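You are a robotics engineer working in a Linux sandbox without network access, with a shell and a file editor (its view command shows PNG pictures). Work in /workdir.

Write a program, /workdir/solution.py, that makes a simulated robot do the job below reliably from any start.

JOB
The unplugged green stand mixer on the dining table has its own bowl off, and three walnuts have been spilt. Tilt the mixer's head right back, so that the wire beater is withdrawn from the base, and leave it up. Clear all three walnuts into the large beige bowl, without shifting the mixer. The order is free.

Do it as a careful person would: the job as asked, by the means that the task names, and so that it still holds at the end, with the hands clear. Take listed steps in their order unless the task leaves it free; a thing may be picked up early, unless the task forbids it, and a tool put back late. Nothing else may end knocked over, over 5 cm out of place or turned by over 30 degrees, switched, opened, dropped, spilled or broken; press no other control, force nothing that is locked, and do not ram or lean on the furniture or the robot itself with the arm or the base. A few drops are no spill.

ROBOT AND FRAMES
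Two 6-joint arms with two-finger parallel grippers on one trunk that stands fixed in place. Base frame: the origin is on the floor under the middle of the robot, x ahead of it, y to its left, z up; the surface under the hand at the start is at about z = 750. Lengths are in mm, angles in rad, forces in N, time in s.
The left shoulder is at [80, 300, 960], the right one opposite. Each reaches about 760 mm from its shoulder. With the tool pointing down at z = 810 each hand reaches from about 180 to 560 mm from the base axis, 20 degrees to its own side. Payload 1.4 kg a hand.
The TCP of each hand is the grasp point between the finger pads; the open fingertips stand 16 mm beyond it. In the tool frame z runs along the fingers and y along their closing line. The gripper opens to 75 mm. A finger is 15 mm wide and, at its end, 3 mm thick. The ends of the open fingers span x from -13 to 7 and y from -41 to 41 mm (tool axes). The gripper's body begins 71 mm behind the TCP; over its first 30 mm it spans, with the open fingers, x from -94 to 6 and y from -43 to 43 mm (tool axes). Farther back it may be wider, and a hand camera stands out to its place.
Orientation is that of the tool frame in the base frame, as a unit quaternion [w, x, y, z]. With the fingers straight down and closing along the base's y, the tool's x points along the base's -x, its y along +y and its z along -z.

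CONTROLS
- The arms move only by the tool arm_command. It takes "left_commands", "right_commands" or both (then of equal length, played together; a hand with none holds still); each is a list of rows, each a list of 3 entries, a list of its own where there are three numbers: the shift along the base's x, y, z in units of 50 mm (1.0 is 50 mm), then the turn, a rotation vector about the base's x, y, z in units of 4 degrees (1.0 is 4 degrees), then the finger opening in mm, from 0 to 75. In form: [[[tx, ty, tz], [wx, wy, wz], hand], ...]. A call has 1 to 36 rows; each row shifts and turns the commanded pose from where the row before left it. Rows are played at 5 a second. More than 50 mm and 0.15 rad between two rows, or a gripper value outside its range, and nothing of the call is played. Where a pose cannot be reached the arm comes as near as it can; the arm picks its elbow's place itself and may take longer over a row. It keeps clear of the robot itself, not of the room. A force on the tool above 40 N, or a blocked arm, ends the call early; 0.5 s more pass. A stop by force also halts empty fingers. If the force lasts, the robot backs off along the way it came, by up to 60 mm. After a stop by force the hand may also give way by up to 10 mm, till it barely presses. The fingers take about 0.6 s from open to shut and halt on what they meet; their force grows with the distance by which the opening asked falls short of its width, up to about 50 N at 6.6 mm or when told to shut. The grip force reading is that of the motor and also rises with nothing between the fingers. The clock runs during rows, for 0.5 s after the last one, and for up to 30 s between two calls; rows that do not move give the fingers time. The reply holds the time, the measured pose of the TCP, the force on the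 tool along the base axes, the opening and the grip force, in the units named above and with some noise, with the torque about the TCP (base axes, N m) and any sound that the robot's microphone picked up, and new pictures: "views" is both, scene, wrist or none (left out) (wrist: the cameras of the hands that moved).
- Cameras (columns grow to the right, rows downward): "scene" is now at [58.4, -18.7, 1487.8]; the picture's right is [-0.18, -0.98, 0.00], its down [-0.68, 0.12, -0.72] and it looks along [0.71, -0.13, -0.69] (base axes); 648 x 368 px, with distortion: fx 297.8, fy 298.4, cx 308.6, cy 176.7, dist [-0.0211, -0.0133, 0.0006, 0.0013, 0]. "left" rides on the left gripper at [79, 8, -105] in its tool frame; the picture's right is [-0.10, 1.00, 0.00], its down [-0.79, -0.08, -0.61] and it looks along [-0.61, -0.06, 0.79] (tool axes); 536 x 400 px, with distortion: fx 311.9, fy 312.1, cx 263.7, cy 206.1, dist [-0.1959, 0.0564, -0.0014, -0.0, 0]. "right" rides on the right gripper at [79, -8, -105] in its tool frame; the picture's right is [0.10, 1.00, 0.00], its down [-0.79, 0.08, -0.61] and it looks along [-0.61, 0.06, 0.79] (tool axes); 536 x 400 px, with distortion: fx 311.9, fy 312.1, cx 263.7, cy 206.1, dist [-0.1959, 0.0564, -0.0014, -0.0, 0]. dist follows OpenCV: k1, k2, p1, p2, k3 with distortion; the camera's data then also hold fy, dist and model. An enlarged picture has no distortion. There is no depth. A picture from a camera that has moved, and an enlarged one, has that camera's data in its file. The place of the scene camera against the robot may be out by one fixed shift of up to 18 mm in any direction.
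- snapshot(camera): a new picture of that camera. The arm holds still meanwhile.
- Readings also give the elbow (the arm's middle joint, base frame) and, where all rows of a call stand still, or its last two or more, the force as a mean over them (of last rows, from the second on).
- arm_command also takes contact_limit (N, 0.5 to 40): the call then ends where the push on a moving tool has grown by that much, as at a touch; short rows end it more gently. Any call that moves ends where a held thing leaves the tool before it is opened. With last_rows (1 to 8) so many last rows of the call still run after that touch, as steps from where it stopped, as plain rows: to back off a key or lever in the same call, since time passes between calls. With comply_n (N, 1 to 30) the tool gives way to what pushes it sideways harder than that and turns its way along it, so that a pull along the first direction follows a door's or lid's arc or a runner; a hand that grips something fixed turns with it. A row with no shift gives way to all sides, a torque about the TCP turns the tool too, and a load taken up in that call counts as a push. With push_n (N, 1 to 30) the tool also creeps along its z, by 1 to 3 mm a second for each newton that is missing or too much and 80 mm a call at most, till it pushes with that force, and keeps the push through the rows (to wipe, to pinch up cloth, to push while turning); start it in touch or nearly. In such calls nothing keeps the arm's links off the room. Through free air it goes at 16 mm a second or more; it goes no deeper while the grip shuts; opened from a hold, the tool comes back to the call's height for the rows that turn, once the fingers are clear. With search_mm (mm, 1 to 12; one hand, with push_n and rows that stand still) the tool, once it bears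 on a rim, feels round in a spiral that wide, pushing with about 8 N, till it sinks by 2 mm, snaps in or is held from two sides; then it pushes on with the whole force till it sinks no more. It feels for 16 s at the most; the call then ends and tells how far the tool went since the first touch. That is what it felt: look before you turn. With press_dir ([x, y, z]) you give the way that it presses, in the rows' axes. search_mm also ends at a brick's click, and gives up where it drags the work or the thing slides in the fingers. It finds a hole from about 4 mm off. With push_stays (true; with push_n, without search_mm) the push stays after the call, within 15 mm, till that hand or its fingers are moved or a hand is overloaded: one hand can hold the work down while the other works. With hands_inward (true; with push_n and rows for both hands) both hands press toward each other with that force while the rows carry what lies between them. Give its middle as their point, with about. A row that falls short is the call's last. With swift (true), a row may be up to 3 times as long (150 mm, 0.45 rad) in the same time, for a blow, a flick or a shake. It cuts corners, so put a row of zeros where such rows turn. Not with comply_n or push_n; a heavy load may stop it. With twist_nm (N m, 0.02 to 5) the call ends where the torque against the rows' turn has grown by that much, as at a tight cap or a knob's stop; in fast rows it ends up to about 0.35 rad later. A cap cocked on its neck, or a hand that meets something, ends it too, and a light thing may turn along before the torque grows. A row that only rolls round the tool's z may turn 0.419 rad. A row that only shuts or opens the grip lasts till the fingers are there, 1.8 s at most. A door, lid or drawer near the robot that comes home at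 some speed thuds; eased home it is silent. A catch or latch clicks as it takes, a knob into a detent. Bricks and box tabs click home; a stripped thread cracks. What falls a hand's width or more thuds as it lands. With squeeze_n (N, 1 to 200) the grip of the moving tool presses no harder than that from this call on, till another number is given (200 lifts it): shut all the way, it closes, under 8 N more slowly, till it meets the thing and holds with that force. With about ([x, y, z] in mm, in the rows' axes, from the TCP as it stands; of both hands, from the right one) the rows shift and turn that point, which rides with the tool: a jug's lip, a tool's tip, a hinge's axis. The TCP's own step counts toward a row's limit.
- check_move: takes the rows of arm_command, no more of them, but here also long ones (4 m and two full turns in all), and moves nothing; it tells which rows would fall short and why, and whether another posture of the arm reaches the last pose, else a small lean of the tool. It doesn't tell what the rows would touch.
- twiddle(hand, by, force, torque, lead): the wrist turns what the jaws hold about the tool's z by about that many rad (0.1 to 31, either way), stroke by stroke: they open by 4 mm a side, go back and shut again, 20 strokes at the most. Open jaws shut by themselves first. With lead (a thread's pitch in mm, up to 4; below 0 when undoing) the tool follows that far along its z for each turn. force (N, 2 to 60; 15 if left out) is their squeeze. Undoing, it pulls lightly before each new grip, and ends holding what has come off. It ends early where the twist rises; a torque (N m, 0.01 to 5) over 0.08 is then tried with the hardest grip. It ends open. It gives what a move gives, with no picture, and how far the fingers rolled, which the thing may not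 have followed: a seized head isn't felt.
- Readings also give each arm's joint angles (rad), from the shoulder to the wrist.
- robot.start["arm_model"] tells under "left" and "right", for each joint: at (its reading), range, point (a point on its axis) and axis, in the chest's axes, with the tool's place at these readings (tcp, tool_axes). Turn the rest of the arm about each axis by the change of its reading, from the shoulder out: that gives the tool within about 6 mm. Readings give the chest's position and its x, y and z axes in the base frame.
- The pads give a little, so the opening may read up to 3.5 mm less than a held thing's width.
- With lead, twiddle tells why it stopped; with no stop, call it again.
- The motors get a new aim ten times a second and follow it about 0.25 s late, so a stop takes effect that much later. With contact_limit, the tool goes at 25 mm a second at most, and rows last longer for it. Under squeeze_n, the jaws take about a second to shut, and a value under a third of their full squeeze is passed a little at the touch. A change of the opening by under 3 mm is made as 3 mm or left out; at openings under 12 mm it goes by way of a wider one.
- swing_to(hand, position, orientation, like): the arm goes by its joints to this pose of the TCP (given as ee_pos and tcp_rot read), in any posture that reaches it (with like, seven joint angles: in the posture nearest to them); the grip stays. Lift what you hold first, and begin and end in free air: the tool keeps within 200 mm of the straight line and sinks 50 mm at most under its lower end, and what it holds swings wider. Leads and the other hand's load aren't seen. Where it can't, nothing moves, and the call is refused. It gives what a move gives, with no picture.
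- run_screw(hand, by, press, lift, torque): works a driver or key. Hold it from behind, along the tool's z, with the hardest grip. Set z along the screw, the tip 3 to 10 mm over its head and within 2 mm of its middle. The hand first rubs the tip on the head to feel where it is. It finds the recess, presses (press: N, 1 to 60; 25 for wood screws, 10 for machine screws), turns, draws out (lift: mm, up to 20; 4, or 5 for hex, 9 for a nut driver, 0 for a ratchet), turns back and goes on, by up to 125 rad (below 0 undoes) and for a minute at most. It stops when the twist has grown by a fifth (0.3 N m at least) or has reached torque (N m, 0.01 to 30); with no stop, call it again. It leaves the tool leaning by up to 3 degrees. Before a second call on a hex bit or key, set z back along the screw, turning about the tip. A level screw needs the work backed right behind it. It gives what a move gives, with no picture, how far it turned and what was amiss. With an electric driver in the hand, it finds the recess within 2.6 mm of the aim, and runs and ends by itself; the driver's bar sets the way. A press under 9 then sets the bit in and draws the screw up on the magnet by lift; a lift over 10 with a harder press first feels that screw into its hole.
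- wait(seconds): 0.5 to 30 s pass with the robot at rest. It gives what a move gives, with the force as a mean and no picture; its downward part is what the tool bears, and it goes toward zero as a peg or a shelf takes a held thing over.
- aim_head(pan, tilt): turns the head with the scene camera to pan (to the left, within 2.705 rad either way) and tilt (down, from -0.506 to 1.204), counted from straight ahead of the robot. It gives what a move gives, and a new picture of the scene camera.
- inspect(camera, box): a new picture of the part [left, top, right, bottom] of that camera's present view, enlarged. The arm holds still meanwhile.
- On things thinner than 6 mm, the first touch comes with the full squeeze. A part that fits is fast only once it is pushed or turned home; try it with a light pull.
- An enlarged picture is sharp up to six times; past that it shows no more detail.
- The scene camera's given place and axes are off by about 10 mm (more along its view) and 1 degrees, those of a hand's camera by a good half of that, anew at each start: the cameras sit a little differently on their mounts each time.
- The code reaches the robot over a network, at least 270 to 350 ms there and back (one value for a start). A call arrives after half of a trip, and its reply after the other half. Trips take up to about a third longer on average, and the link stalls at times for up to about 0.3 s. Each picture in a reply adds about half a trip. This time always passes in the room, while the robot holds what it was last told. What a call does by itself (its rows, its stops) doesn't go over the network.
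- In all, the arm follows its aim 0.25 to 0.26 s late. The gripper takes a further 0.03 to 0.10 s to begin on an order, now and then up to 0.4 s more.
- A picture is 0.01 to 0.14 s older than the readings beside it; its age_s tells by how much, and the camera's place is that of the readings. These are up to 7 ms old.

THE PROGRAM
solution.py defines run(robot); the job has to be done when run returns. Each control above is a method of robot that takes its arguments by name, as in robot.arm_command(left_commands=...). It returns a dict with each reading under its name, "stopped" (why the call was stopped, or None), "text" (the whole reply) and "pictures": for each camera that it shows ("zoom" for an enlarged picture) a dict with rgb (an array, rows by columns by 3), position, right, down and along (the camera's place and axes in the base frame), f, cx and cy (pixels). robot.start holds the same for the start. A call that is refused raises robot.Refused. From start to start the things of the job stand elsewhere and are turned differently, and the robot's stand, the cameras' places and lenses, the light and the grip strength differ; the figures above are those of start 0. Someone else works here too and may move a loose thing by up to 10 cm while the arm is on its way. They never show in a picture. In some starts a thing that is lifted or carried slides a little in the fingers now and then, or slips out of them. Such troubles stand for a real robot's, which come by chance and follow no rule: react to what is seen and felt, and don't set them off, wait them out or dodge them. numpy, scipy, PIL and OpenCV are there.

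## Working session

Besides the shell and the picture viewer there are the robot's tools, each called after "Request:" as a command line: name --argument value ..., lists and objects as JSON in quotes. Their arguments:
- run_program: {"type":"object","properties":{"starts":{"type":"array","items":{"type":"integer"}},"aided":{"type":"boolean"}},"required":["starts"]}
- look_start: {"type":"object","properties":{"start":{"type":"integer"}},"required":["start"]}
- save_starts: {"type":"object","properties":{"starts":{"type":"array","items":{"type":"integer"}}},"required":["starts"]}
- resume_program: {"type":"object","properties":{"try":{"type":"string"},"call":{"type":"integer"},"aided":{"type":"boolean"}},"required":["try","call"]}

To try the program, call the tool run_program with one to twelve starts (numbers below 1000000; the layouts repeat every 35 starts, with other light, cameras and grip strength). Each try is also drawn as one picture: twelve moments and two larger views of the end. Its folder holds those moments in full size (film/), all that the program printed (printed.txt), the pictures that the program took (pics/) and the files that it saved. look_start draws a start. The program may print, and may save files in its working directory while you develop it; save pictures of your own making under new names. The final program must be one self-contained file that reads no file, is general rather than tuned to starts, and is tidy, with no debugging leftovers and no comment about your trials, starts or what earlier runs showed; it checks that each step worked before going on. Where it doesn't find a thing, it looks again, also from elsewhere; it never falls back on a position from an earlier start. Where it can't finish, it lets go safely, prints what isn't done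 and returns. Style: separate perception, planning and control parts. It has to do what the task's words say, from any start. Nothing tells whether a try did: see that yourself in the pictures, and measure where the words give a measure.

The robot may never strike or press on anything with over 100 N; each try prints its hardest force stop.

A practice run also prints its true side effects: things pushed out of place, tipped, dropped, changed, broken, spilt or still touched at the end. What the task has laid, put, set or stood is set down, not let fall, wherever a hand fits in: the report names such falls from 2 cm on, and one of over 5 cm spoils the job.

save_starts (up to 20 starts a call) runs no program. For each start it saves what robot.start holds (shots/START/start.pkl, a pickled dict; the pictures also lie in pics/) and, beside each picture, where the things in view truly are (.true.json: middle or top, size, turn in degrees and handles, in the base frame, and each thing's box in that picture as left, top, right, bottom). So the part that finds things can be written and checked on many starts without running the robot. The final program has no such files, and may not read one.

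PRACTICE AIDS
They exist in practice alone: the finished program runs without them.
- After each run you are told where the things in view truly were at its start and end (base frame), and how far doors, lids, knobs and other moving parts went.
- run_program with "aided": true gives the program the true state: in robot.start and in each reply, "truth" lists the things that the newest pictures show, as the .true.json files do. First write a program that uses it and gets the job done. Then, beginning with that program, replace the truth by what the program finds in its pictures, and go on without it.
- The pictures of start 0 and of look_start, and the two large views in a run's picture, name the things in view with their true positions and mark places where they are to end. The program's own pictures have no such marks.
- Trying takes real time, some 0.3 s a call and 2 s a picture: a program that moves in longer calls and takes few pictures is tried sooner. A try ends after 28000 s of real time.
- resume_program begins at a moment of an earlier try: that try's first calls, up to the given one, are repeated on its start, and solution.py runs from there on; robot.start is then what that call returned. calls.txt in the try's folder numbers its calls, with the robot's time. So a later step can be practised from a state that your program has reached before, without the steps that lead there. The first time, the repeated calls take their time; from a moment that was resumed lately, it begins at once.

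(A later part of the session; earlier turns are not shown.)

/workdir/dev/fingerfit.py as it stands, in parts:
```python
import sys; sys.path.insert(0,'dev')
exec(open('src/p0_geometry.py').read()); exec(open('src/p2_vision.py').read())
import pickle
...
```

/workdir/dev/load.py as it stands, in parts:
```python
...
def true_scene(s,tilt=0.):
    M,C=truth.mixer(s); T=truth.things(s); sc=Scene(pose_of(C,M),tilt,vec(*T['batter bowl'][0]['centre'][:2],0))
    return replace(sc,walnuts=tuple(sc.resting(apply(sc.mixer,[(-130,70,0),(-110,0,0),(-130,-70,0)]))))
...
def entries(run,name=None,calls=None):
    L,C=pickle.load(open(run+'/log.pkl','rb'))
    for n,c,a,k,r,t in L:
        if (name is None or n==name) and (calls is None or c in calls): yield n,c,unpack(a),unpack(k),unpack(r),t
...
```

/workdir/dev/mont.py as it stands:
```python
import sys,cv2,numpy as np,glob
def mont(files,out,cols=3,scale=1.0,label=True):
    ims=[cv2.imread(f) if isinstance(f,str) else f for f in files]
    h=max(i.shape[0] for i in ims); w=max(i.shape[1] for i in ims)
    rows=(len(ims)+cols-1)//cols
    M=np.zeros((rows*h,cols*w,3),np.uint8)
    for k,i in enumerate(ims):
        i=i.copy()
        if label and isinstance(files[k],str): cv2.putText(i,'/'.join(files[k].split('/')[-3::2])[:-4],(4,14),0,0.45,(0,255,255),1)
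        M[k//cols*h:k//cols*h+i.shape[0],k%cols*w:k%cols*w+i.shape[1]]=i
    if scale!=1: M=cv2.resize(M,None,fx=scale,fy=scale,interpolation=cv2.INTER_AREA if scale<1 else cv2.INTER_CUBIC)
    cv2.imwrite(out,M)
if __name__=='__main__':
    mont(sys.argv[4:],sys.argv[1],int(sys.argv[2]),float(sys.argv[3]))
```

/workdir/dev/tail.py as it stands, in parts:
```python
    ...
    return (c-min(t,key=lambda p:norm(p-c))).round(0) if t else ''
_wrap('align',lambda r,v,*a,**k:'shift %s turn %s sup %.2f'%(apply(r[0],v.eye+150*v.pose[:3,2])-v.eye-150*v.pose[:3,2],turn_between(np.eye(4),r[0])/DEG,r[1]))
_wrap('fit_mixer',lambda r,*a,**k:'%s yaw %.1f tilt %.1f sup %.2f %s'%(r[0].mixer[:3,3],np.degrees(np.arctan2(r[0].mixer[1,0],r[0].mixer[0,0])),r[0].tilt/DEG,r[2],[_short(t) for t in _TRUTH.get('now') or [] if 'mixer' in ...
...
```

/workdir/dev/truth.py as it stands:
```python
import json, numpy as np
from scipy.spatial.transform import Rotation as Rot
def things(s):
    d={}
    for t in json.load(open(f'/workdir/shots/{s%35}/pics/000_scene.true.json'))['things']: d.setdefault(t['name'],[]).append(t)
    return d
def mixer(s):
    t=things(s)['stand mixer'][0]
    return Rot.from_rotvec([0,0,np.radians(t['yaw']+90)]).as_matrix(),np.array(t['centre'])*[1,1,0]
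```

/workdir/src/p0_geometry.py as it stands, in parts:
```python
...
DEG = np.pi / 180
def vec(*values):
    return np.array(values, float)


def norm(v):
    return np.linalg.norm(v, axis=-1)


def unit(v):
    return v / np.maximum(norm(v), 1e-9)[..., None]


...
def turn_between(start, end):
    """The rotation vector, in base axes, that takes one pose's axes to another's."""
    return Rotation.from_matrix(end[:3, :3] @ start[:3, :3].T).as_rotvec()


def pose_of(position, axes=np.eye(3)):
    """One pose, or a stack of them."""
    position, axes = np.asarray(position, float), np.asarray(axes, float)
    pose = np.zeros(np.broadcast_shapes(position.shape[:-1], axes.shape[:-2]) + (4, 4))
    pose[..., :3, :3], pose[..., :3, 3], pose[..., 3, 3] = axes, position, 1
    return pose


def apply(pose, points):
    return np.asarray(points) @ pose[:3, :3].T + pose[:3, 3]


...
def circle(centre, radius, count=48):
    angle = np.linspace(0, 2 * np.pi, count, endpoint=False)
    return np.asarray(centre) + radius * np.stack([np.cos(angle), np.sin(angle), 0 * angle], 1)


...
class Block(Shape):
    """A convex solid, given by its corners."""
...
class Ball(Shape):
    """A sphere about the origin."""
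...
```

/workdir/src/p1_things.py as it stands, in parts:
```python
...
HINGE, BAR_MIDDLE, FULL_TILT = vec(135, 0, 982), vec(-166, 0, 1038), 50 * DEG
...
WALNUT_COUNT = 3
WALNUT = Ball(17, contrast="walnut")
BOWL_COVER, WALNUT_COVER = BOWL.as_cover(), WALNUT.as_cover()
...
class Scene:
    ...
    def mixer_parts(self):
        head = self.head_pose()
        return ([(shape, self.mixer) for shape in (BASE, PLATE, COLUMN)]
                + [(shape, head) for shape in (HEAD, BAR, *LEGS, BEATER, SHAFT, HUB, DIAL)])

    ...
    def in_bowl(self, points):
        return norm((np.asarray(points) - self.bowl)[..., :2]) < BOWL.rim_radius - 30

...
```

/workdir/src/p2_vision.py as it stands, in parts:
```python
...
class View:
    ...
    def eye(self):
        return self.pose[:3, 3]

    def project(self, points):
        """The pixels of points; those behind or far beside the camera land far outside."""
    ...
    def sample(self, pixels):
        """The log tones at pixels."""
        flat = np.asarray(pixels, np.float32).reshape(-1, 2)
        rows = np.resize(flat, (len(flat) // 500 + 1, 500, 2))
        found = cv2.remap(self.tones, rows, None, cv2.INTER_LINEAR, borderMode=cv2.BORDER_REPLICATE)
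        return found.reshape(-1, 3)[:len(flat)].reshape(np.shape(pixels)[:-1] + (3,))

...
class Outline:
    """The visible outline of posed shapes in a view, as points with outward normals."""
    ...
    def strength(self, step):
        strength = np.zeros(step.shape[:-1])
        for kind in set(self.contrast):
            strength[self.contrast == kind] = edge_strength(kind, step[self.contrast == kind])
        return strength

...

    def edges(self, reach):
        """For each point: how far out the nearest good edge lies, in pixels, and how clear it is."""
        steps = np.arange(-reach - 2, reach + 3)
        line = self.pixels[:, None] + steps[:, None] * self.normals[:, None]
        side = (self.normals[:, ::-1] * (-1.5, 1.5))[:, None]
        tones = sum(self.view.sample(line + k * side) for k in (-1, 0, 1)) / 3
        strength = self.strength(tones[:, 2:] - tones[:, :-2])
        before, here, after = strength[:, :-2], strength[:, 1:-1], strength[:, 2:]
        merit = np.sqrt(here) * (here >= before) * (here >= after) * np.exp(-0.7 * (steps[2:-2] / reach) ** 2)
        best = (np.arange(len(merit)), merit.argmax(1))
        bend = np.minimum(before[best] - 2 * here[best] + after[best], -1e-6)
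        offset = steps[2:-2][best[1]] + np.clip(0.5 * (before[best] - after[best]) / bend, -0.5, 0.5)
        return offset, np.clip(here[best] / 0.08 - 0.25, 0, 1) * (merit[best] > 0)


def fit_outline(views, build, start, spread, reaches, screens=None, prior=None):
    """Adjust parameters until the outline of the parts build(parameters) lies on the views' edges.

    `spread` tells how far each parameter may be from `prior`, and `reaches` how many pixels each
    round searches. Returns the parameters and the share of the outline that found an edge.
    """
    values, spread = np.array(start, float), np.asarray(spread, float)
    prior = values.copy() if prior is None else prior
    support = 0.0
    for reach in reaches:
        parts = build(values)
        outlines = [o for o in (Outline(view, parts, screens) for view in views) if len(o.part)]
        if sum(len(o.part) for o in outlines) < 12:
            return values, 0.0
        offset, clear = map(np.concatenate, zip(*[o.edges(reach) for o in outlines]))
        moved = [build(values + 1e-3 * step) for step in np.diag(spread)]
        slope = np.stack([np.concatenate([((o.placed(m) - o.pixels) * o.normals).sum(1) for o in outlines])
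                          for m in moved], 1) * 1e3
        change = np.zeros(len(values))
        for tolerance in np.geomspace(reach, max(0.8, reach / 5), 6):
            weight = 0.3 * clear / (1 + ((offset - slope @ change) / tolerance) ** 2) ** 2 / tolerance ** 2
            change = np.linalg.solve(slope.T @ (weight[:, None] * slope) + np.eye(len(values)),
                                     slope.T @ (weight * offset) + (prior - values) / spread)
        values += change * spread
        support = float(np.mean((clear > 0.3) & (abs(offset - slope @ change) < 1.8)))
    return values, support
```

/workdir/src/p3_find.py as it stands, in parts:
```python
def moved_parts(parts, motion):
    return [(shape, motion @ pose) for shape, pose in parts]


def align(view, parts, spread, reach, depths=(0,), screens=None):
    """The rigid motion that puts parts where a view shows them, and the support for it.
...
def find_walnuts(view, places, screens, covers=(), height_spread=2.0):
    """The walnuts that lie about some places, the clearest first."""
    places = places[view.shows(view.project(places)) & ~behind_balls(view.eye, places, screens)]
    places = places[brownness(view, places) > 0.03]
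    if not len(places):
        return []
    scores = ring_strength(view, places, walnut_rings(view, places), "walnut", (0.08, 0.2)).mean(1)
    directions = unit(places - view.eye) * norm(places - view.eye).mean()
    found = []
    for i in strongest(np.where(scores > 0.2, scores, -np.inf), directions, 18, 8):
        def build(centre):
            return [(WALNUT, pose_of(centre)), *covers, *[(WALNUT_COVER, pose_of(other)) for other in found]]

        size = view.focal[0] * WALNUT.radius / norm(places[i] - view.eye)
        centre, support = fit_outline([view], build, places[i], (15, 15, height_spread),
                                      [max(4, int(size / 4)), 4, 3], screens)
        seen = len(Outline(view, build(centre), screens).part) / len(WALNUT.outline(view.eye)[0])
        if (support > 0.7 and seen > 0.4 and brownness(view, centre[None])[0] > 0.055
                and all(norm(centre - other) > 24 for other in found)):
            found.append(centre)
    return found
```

View /tmp/m2.png

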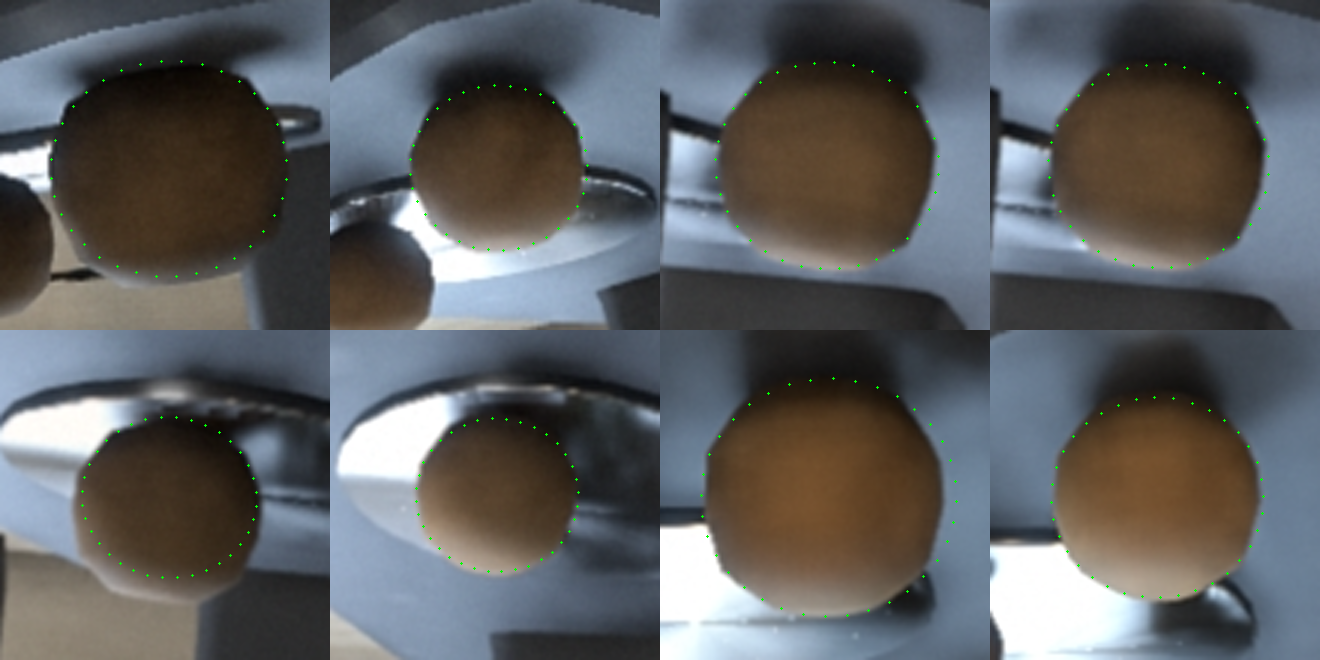

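```bash
cd /workdir && python3 - <<'E'
s=open('src/p2_vision.py').read()
s=s.replace("def fit_outline(views, build, start, spread, reaches, screens=None, prior=None):","def fit_outline(views, build, start, spread, reaches, screens=None, prior=None, slack=1.0):")
s=s.replace('''    `spread` tells how far each parameter may be from `prior`, and `reaches` how many pixels each
    round searches. Returns the parameters and the share of the outline that found an edge.''','''    `spread` tells how far each parameter may be from `prior`, `reaches` how many pixels each round
    searches, and `slack` by how many pixels the shapes may differ from the things. Returns the
    parameters and the share of the outline that found an edge.''')
s=s.replace("np.geomspace(reach, max(0.8, reach / 5), 6)","np.geomspace(reach, max(0.8 * slack, reach / 5), 6)")
s=s.replace("(abs(offset - slope @ change) < 1.8)","(abs(offset - slope @ change) < 1.8 * slack)")
open('src/p2_vision.py','w').write(s)
s=open('src/p3_find.py').read()
s=s.replace('''        centre, support = fit_outline([view], build, places[i], (15, 15, height_spread),
                                      [max(4, int(size / 4)), 4, 3], screens)''','''        reaches = [max(least, int(size / part)) for least, part in ((4, 3), (4, 3), (4, 4), (3, 6))]
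        centre, support = fit_outline([view], build, places[i], (15, 15, height_spread), reaches, screens,
                                      slack=max(1.0, size / 18))''')
open('src/p3_find.py','w').write(s)
E
cat > /tmp/a.py <<'E'
exec(open('/workdir/dev/load.py').read())
for run in ('009_start0','009_start6','009_start2','009_start29'):
    E=[e for e in entries('runs/'+run,'find_walnuts') if e[2][0].distortion.any() and e[3].get('height_spread')==15][:22 if '2' not in run[4:] else 5]
    for n,c,a,k,r,t in E:
        f=find_walnuts(*a,**k); ctr=a[1].mean(0); T=[np.array(x['centre']) for x in t if x['name']=='walnut']; tr=min(T,key=lambda p:norm(p-ctr))
        f=sorted(f,key=lambda p:norm(p-ctr))
        print(run[4:],c,'dist %.0f'%norm(tr-a[0].eye),[(p-tr).round(0) for p in f],'along %.0f'%((f[0]-tr)@unit(tr-a[0].eye)) if f else '')
E
python3 /tmp/a.py
```

```text
start0 70 dist 188 [array([  0., -11.,   6.])] along 5
start0 73 dist 153 [array([ 0., -8.,  5.])] along 4
start0 78 dist 133 [array([ 5., -6.,  4.])] along 7
start0 86 dist 193 [array([  0., -11.,   6.])] along 5
start0 91 dist 155 [array([ 4., -7.,  4.])] along 6
start0 99 dist 190 [array([  0., -10.,   6.])] along 5
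start0 104 dist 155 [array([-0., -8.,  5.])] along 3
start0 109 dist 134 [array([ 3., -5.,  5.])] along 5
start0 117 dist 189 [array([  1., -11.,   6.])] along 5
start0 119 dist 153 [array([-0., -8.,  5.])] along 3
start0 124 dist 132 [array([ 4., -6.,  5.])] along 7
start0 132 dist 191 [array([  0., -11.,   6.])] along 5
start0 137 dist 155 [array([ 2., -9.,  4.])] along 6
start0 145 dist 190 [array([  0., -11.,   5.])] along 5
start0 150 dist 155 [array([ 2., -9.,  5.])] along 6
start0 158 dist 189 [array([  1., -11.,   6.])] along 6
start0 163 dist 154 [array([ 2., -8.,  4.])] along 5
start0 168 dist 131 [array([ 4., -5.,  4.])] along 6
start0 176 dist 192 [array([  0., -11.,   6.])] along 5
start0 180 dist 153 [array([ 0., -6.,  5.])] along 3
start0 188 dist 191 [array([  1., -11.,   5.])] along 5
start0 193 dist 153 [array([ 1., -9.,  5.])] along 5
start6 69 dist 204 [array([-3., -0., -6.])] along 0
start6 74 dist 171 [array([ 2., -2., -8.])] along 3
start6 79 dist 146 [array([ 6., -5., -8.])] along 4
start6 99 dist 207 [array([-3., -0., -6.])] along 1
start6 104 dist 171 [array([ 1., -3., -7.])] along 2
start6 109 dist 147 [array([ 6., -5., -8.])] along 4
start6 129 dist 208 [array([-3., -1., -6.])] along 1
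start6 133 dist 170 [array([ 0., -3., -7.])] along 2
start6 138 dist 148 [array([ 5., -5., -8.])] along 4
start6 158 dist 201 [array([ 2.,  3., -9.])] along 7
start6 163 dist 164 [array([ 10.,   2., -11.])] along 12
start6 171 dist 202 [array([  2.,   3., -10.])] along 7
start6 176 dist 164 [array([  9.,   1., -11.])] along 11
start6 181 dist 139 [array([ 8., -4., -9.])] along 6
start6 201 dist 202 [array([  2.,   3., -10.])] along 7
start6 203 dist 165 [array([ 10.,   1., -11.])] along 11
start6 211 dist 202 [array([ 2.,  3., -9.])] along 6
start6 216 dist 167 [array([ 13.,   1., -13.])] along 15
start6 221 dist 134 [array([ 9., -5., -9.])] along 7
start6 241 dist 202 [array([  7.,   4., -11.])] along 11
start6 243 dist 161 [array([ 19.,   4., -13.])] along 21
start6 251 dist 204 [array([  7.,   4., -11.])] along 11
start2 74 dist 182 [array([ 1., -1., -1.])] along 2
start2 77 dist 152 [array([ 2., -2., -2.])] along 3
start2 80 dist 130 [array([ 2., -2., -1.])] along 4
start2 97 dist 186 [array([ 6., -4., -5.])] along 9
start2 107 dist 181 [array([ 5., -5., -4.])] along 8
start29 61 dist 199 [array([-1., -9.,  7.])] along 0
start29 71 dist 202 [array([ 0., -9.,  6.])] along 1
start29 81 dist 201 [array([ 0., -9.,  6.])] along 2
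start29 91 dist 201 [array([  0., -10.,   6.])] along 2
start29 101 dist 202 [array([-1., -9.,  7.])] along 0
```

```bash
cd /workdir && cat > /tmp/a.py <<'E'
exec(open('/workdir/dev/load.py').read())
ims=[]
for n,c,a,k,r,t in entries('runs/009_start6','find_walnuts',(158,163,176,181,216,241,243,253)):
    v=a[0]; f=find_walnuts(*a,**k); ctr=a[1].mean(0); cen=sorted(f,key=lambda p:norm(p-ctr))[0]
    o=Outline(v,[(WALNUT,pose_of(cen))]); px=v.project(cen).astype(int); off,cl=o.edges(8)
    im=cv2.resize(v.rgb[px[1]-55:px[1]+55,px[0]-55:px[0]+55,::-1],None,fx=3,fy=3,interpolation=cv2.INTER_CUBIC)
    for q,n_,d in zip(o.pixels,o.normals,off): cv2.circle(im,tuple(((q-px+55.5)*3).astype(int)),1,(0,255,0),-1); cv2.circle(im,tuple(((q+d*n_-px+55.5)*3).astype(int)),1,(0,0,255),-1)
    ims.append(im)
mont(ims,'/tmp/m2.png',4)
E
python3 /tmp/a.py
```

```text
(no output)
```

View /tmp/m2.png

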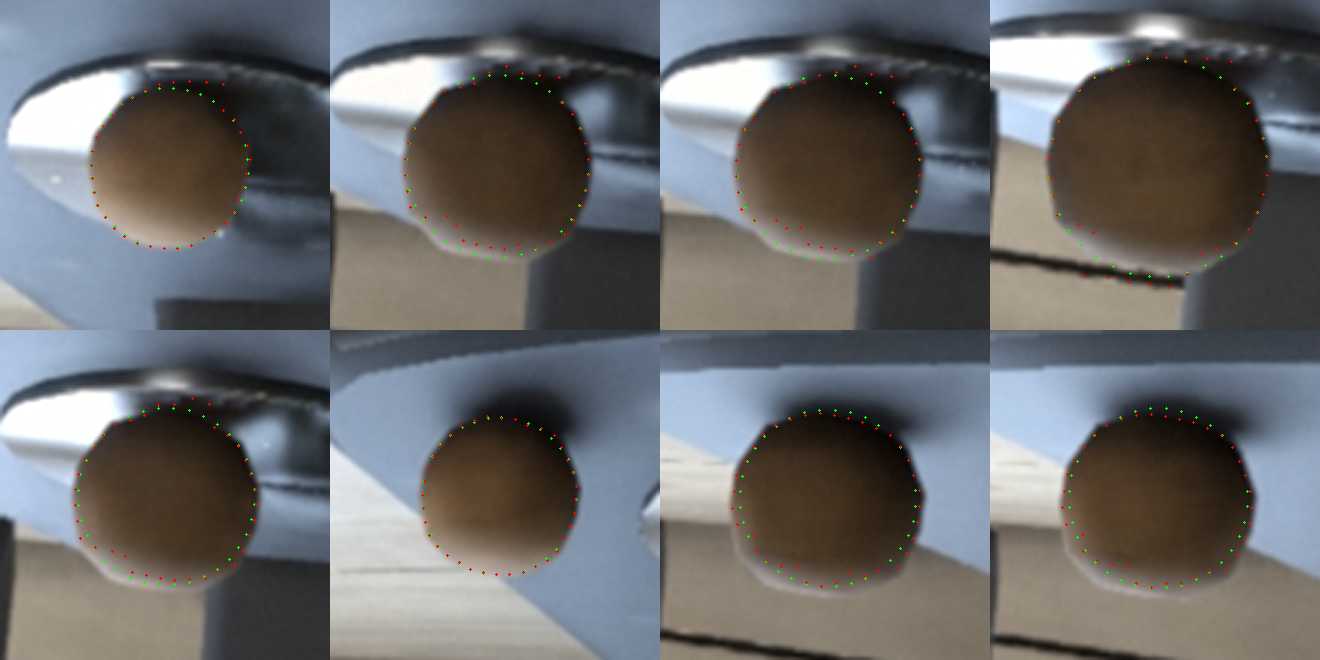

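```bash
cd /workdir && cat > /tmp/a.py <<'E'
exec(open('/workdir/dev/load.py').read())
V=[]
for run,s in (('009_start0',0),('009_start6',6),('009_start2',2),('009_start29',29)):
    E=[e for e in entries('runs/'+run,'find_walnuts') if e[2][0].distortion.any() and e[3].get('height_spread')==15]
    E={0:E[:5],6:E[:3]+E[9:14]+E[16:21]+E[-3:],2:E[:4],29:E[:1]}[s]
    for n,c,a,k,r,t in E:
        v,places=a[0],a[1]; ctr=places.mean(0); T=[np.array(x['centre']) for x in t if x['name']=='walnut']; tr=min(T,key=lambda p:norm(p-ctr))
        f=sorted(find_walnuts(*a,**k),key=lambda p:norm(p-ctr))[0]
        V.append((s,c,v,f,a[3],tr,T))
def edges2(self,reach):
        steps = np.arange(-reach - 4, reach + 5)
        line = self.pixels[:, None] + steps[:, None] * self.normals[:, None]
        side = (self.normals[:, ::-1] * (-1.5, 1.5))[:, None]
        tones = sum(self.view.sample(line + k * side) for k in (-1, 0, 1)) / 3
        st=(tones[:, 4:-2] - tones[:, 2:-4])-KK*(tones[:,6:]-tones[:,:-6])
        b=st.mean(-1); strength=1.5*(abs(b)+2*norm(st-b[...,None])) if ANY else 1.5*self.strength(st)
        before, here, after = strength[:, :-2], strength[:, 1:-1], strength[:, 2:]
        merit = np.sqrt(here) * (here >= before) * (here >= after) * np.exp(-0.7 * (steps[4:-4] / reach) ** 2)
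        best = (np.arange(len(merit)), merit.argmax(1))
        bend = np.minimum(before[best] - 2 * here[best] + after[best], -1e-6)
        offset = steps[4:-4][best[1]] + np.clip(0.5 * (before[best] - after[best]) / bend, -0.5, 0.5)
        return offset, np.clip(here[best] / SAT - 0.25, 0, 1) * (merit[best] > 0)
edges1=Outline.edges
def rel(tr,v): return tr
ref=[]
for s,c,v,f,cov,tr,T in V:
    sc=true_scene(s,FULL_TILT); parts=moved_parts(sc.mixer_parts()[:3]+[(WALNUT,pose_of(p-1*Z)) for p in T if not sc.in_bowl(p)],pose_of(f-tr-5*unit(f-v.eye)))+cov
    m,sup=align(v,parts,vec(15,15,15,.06,.06,.06),40,(-10,0,10)); ref.append(apply(m,f-5*unit(f-v.eye)-Z)); print(s,c,'sup %.2f'%sup,(ref[-1]-tr).round(0),turn_between(np.eye(4),m)/DEG,'ball-ref along %.1f'%((f-ref[-1])@unit(f-v.eye)))
lathe=Block(np.vstack([circle(z*Z,r,16) for z,r in((-15,10),(-8,15.5),(0,16.8),(9,15),(16,7))]),contrast='walnut',spacing=2.5)
for W,wn in((Ball(16.5,contrast='walnut'),'ball'),(lathe,'lathe')):
  for KK,ANY,SAT in((0,0,.08),(0,0,.4),(0,1,.4),(.3,0,.08),(.3,0,.3),(.3,1,.08),(.3,1,.3)):
    Outline.edges=edges2; e=[]
    for (s,c,v,f,cov,tr,T),r in zip(V,ref):
        size=v.focal[0]*17/norm(f-v.eye)
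        cen,sup=fit_outline([v],lambda c:[(W,pose_of(c)),*cov],f,(15,15,15),[int(size/3),int(size/3),int(size/4),int(size/6)],slack=size/18)
        e.append((cen-r)@unit(f-v.eye))
    print(wn,KK,ANY,SAT,'mean %.1f sd %.1f'%(np.mean(e),np.std(e)),np.round(e).astype(int))
E
python3 /tmp/a.py
```

```text
0 70 sup 0.73 [ -0. -11.   6.] [-4.3  1.3  0.8] ball-ref along 0.4
0 73 sup 0.51 [-10.  -0.   4.] [-2.9  0.4  1.2] ball-ref along 12.3
0 78 sup 0.49 [-5.  3.  3.] [-1.1  0.6  1.1] ball-ref along 13.8
0 86 sup 0.73 [ -0. -11.   6.] [-4.4  1.3  0.8] ball-ref along 0.5
0 91 sup 0.54 [-7.  2.  4.] [-2.3  0.2  1.4] ball-ref along 13.8
6 69 sup 0.72 [-3.  1. -9.] [ 2.4  2.4 -0.1] ball-ref along -2.3
6 74 sup 0.59 [ -2.  -3. -14.] [1.9 1.  0.8] ball-ref along 0.8
6 79 sup 0.50 [ -2.  -9. -14.] [ 3.1  0.9 -0.3] ball-ref along 6.4
6 158 sup 0.68 [-2.  2. -8.] [2.3 2.  0.7] ball-ref along 4.6
6 163 sup 0.49 [ -7.  -3. -10.] [ 2.9  1.3 -0.1] ball-ref along 16.7
6 171 sup 0.69 [-2.  1. -8.] [2.4 2.1 0.6] ball-ref along 4.6
6 176 sup 0.48 [ -8.  -2. -10.] [ 2.8  0.9 -0.4] ball-ref along 16.6
6 181 sup 0.40 [  6.  -6. -11.] [3.  0.7 1. ] ball-ref along 3.3
6 211 sup 0.72 [-1.  1. -8.] [2.5 2.1 0.8] ball-ref along 3.5
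6 216 sup 0.43 [  8.  -4. -14.] [0.6 0.9 1. ] ball-ref along 5.9
6 221 sup 0.39 [  6.  -7. -10.] [3.2 0.6 1.4] ball-ref along 4.3
6 241 sup 0.58 [  5.   3. -10.] [3.5 1.3 1.3] ball-ref along 2.3
6 243 sup 0.40 [  9.   0. -14.] [-2.7 -0.8  0.2] ball-ref along 10.5
6 317 sup 0.57 [  5.   4. -11.] [3.7 1.4 1.3] ball-ref along 1.3
6 322 sup 0.39 [ 10.   1. -14.] [-2.6 -0.6  0. ] ball-ref along 5.7
6 327 sup 0.46 [  3.  -7. -12.] [ 0.6  2.2 -0.1] ball-ref along 8.5
2 74 sup 0.87 [ 1. -1. -2.] [ 1.3 -0.1 -1.2] ball-ref along -0.9
2 77 sup 0.76 [ 2. -2. -2.] [ 1.5 -0.5 -1.1] ball-ref along 0.1
2 80 sup 0.70 [ 2. -2. -1.] [ 1.3  0.9 -1.1] ball-ref along 0.4
2 97 sup 0.81 [ 2. -1. -2.] [ 0.2 -0.4 -1.1] ball-ref along 5.6
29 61 sup 0.82 [-1. -8.  7.] [-2.7 -0.5  0.6] ball-ref along 0.7
ball 0 0 0.08 mean 0.9 sd 6.0 [-5  8 10 -5 12 -7 -4  2 -1 12 -1 12 -1 -2  1  1 -4  6 -4  4  5 -6 -4 -3 -1 -4]
ball 0 0 0.4 mean 0.6 sd 5.7 [-5  8 10 -5 11 -7 -4  2 -1 11 -1 11 -1 -2 -1  1 -4  6 -4  4  5 -6 -4 -3 -1 -4]
ball 0 1 0.4 mean -0.2 sd 4.9 [-5  7  9 -5  8 -7 -4  2 -1  9 -1 10 -1 -2 -3 -1 -4  5 -4  3  1 -6 -4 -3 -1 -4]
ball 0.3 0 0.08 mean -0.3 sd 5.5 [-5  7  9 -5  9 -7 -4  2 -1 11 -2 12 -2 -3 -1 -1 -5  2 -5 -1  3 -6 -4 -3 -2 -5]
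ball 0.3 0 0.3 mean -0.7 sd 4.7 [-5  7  5 -5  7 -6 -4  2  0 10 -1 11 -2 -2 -3 -1 -4 -3 -4 -5  1 -5 -4 -3 -1 -4]
ball 0.3 1 0.08 mean -1.6 sd 4.7 [-5  6  5 -5  6 -7 -4  1 -2  9 -2  9 -1 -3 -5 -1 -5 -5 -5 -7  0 -6 -5 -4 -2 -5]
ball 0.3 1 0.3 mean -1.2 sd 4.6 [-6  6  5 -5  6 -6 -4  1 -1  9 -1 10 -1 -2 -4 -2 -4 -4 -4 -6  0 -6 -4 -3 -1 -4]
lathe 0 0 0.08 mean 5.8 sd 6.0 [ 1 10 16  1 15 -2  1  6  5 16  4 20  1  3 10  6  2 13  3 10  4 -3  0  1  4  1]
lathe 0 0 0.4 mean 4.7 sd 4.9 [ 1 11 15  1 11 -2  1  6  5 13  4 14  1  3  2  5  2 12  2  8  3 -3  0  1  4  1]
lathe 0 1 0.4 mean 3.1 sd 4.9 [ 0 10 16  0 10 -2  1  5  5 12  4 13  1  3 -2  2  1 -1  1 -4  2 -2  0  1  4  1]
lathe 0.3 0 0.08 mean 4.8 sd 5.5 [ 1 10 15  1 16 -2  1  6  5 15  4 15  0  3  3  2  2 11  2 10  4 -3  0  1  3  0]
lathe 0.3 0 0.3 mean 2.4 sd 4.7 [-1 10  5  0  9 -2  1  6  6 13  4 13 -1  4 -2  1  1 -3  1 -5  1 -3  0  1  3  1]
lathe 0.3 1 0.08 mean 3.1 sd 4.5 [ 0 11 10  1 11 -2  1  5  5 12  3 13  1  1 -1  2  1  0  2 -2  4 -3  0  1  3  0]
lathe 0.3 1 0.3 mean 2.1 sd 4.5 [-2 10  6 -1  9 -2  1  4  5 12  3 13  1  3 -3  1  0 -3  0 -5  2 -3  0  0  3  1]
```

```bash
cd /workdir && python3 - <<'E'
s=open('/tmp/a.py').read()
s=s.replace("""print(s,c,'sup %.2f'%sup,(ref[-1]-tr).round(0),turn_between(np.eye(4),m)/DEG,'ball-ref along %.1f'%((f-ref[-1])@unit(f-v.eye)))""","""tcp=cov[0][1][:3,3]
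    if norm(tr-v.eye)>178: first=(ref[-1],tcp,turn_between(np.eye(4),m))
    else: ref[-1]=first[0]-np.cross(first[2],tcp-first[1])
    print(s,c,(ref[-1]-tr).round(0),(f-tr).round(0))""")
open('/tmp/a.py','w').write(s)
E
python3 /tmp/a.py
```

```text
0 70 [ -0. -11.   6.] [  0. -11.   6.]
0 73 [ 0. -8.  4.] [ 0. -8.  5.]
0 78 [ 0. -7.  4.] [ 5. -6.  4.]
0 86 [ -0. -11.   6.] [  0. -11.   6.]
0 91 [ 0. -8.  3.] [ 4. -7.  4.]
6 69 [-3.  1. -9.] [-3. -0. -6.]
6 74 [-2. -1. -9.] [ 2. -2. -8.]
6 79 [-1. -2. -9.] [ 6. -5. -8.]
6 158 [-2.  2. -8.] [ 2.  3. -9.]
6 163 [ 0. -0. -8.] [ 10.   2. -11.]
6 171 [-2.  1. -8.] [  2.   3. -10.]
6 176 [ 1. -1. -8.] [  9.   1. -11.]
6 181 [ 1. -2. -7.] [ 8. -4. -9.]
6 211 [-1.  1. -8.] [ 2.  3. -9.]
6 216 [ 1. -1. -8.] [ 13.   1. -13.]
6 221 [ 1. -2. -7.] [ 9. -5. -9.]
6 241 [  5.   3. -10.] [  7.   4. -11.]
6 243 [  7.  -0. -11.] [ 19.   4. -13.]
6 317 [  5.   4. -11.] [  6.   4. -11.]
6 322 [  7.  -0. -11.] [ 17.   2. -12.]
6 327 [  7.  -2. -11.] [12. -4. -9.]
2 74 [ 1. -1. -2.] [ 1. -1. -1.]
2 77 [ 2. -2. -2.] [ 2. -2. -2.]
2 80 [ 2. -2. -2.] [ 2. -2. -1.]
2 97 [ 2. -1. -2.] [ 6. -4. -5.]
29 61 [-1. -8.  7.] [-1. -9.  7.]
ball 0 0 0.08 mean -0.5 sd 4.5 [-5 -4 -1 -5  0 -7 -3 -1 -1  6 -1  5  1 -2  8  3 -4  9 -4  8  0 -6 -4 -3 -1 -4]
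ball 0 0 0.4 mean -0.8 sd 4.2 [-5 -5 -1 -5 -1 -7 -3 -1 -1  5 -1  4  2 -2  6  3 -4  9 -4  8  0 -6 -4 -3 -1 -4]
ball 0 1 0.4 mean -1.6 sd 3.8 [-5 -6 -2 -5 -4 -7 -3 -1 -1  2 -1  2  1 -2  5  1 -4  8 -4  7 -4 -6 -4 -3 -1 -4]
ball 0.3 0 0.08 mean -1.7 sd 3.6 [-5 -5 -2 -5 -3 -7 -4 -1 -1  5 -2  5  0 -3  6  1 -5  5 -5  3 -2 -6 -4 -3 -2 -5]
ball 0.3 0 0.3 mean -2.1 sd 2.9 [-5 -6 -5 -5 -5 -6 -3 -1  0  4 -1  3  0 -2  4  1 -4  0 -4 -1 -4 -5 -4 -3 -1 -4]
ball 0.3 1 0.08 mean -3.0 sd 2.8 [-5 -6 -6 -5 -6 -7 -3 -1 -2  2 -2  2  1 -3  2  1 -5 -2 -5 -2 -5 -6 -5 -4 -2 -5]
ball 0.3 1 0.3 mean -2.7 sd 2.8 [-6 -6 -6 -5 -6 -6 -3 -1 -1  3 -1  3  1 -2  3  1 -4 -1 -4 -2 -5 -6 -4 -3 -1 -4]
lathe 0 0 0.08 mean 4.4 sd 5.4 [ 1 -2  5  1  3 -2  2  4  5  9  4 13  4  3 18  8  2 16  3 14 -1 -3  0  1  4  1]
lathe 0 0 0.4 mean 3.3 sd 4.3 [ 1 -2  4  1 -1 -2  2  4  5  7  4  7  3  3  9  8  2 15  2 12 -2 -3  0  1  4  1]
lathe 0 1 0.4 mean 1.7 sd 2.5 [ 0 -2  5  0 -2 -2  2  2  5  5  4  5  4  3  5  4  1  2  1  1 -3 -2  0  1  4  1]
lathe 0.3 0 0.08 mean 3.4 sd 4.3 [ 1 -2  4  1  4 -2  2  4  5  8  4  8  3  3 10  5  2 14  2 14 -1 -3  0  1  3  0]
lathe 0.3 0 0.3 mean 1.0 sd 3.0 [-1 -3 -5  0 -3 -2  1  3  6  6  4  6  1  4  5  3  1  0  1 -1 -4 -3  0  1  3  1]
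lathe 0.3 1 0.08 mean 1.7 sd 2.5 [ 0 -1 -1  1 -1 -2  2  3  5  6  3  6  4  1  6  5  1  3  2  2 -1 -3  0  1  3  0]
lathe 0.3 1 0.3 mean 0.7 sd 2.8 [-2 -3 -5 -1 -3 -2  1  1  5  5  3  6  4  3  5  3  0  0  0 -1 -3 -3  0  0  3  1]
```

```bash
cd /workdir && python3 - <<'E'
s=open('src/p2_vision.py').read()
a=s.index("    def edges(self, reach):"); b=s.index("def fit_outline")
s=s[:a]+'''    def edges(self, reach):
        """For each point: how far out the nearest sharp edge lies, in pixels, and how strong it is."""
        steps = np.arange(-reach - 4, reach + 5)
        line = self.pixels[:, None] + steps[:, None] * self.normals[:, None]
        side = (self.normals[:, ::-1] * (-1.5, 1.5))[:, None]
        tones = sum(self.view.sample(line + k * side) for k in (-1, 0, 1)) / 3
        strength = self.strength(1.5 * (tones[:, 4:-2] - tones[:, 2:-4]) - 0.45 * (tones[:, 6:] - tones[:, :-6]))
        before, here, after = strength[:, :-2], strength[:, 1:-1], strength[:, 2:]
        merit = np.sqrt(here) * (here >= before) * (here >= after) * np.exp(-0.7 * (steps[4:-4] / reach) ** 2)
        best = (np.arange(len(merit)), merit.argmax(1))
        bend = np.minimum(before[best] - 2 * here[best] + after[best], -1e-6)
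        offset = steps[4:-4][best[1]] + np.clip(0.5 * (before[best] - after[best]) / bend, -0.5, 0.5)
        return offset, here[best] * (merit[best] > 0)


'''+s[b:]
s=s.replace("offset, clear = map(np.concatenate, zip(*[o.edges(reach) for o in outlines]))","offset, strength = map(np.concatenate, zip(*[o.edges(reach) for o in outlines]))\n        trust = 0.4 * strength / (strength + 0.2)")
s=s.replace("weight = 0.3 * clear / (1","weight = trust / (1")
s=s.replace("(clear > 0.3)","(strength > 0.04)")
open('src/p2_vision.py','w').write(s)
s=open('src/p1_things.py').read()
s=s.replace("Ball(17, contrast","Ball(16.8, contrast")
open('src/p1_things.py','w').write(s)
s=open('dev/load.py').read().replace("c>.3","c>.04"); open('dev/load.py','w').write(s)
s=open('/tmp/a.py').read()
s=s[:s.index("lathe=")].replace("print(s,c,(ref[-1]-tr).round(0),(f-tr).round(0))","")+'''e=[(x[3]-r)@unit(r-x[2].eye) for x,r in zip(V,ref)]; print(np.mean(e),np.std(e),np.round(e).astype(int))'''
open('/tmp/b.py','w').write(s)
E
python3 /tmp/b.py; cat dev/findtest.py | cut -c1-250
```

```text
1.3341335862351424 3.2159138003900916 [-1 -2 -1 -1 -1 -3 -2  0  2  7  2  7  3  1  8  3  1  6  1  7  1 -3 -1 -1  3 -1]
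exec(open('/workdir/dev/load.py').read())
def tool_of(r,h): q=r[h+'_tcp_rot']; return pose_of(r[h+'_ee_pos'],Rotation.from_quat([*q[1:],q[0]]).as_matrix())
def yaw(sc): return np.degrees(np.arctan2(sc.mixer[1,0],sc.mixer[0,0]))
if sys.argv[1]=='mount':
  for s in range(40):
    st=pickle.load(open(f'shots/{s}/start.pkl','rb')); t=time.time()
    print(s,[round(find_camera_mount(View(st['pictures'][h],inverse(tool_of(st,h))),75)[1],2) for h in('left','right')],end='; ')
  print(time.time()-t)
if sys.argv[1]=='wide':
  for s in range(40):
    st=pickle.load(open(f'shots/{s}/start.pkl','rb')); t=time.time(); v=View(st['pictures']['scene']); tr=true_scene(s)
    F=[fit_mixer([v],g,8,1,None) for g in guess_mixers(v,0.)]; k=np.argmax([f[2] for f in F]); sc=F[k][0]
    b,sb=find_bowl(View(st['pictures']['scene'],F[k][1]),sc.mixer[:3,3],500)
    print(s,k,(sc.mixer-tr.mixer)[:2,3],round(yaw(sc)-yaw(tr),1),round(sc.tilt/DEG,1),[round(f[2],2) for f in F],'bowl',b-tr.bowl,round(sb,2),round(time.time()-t,1))
```

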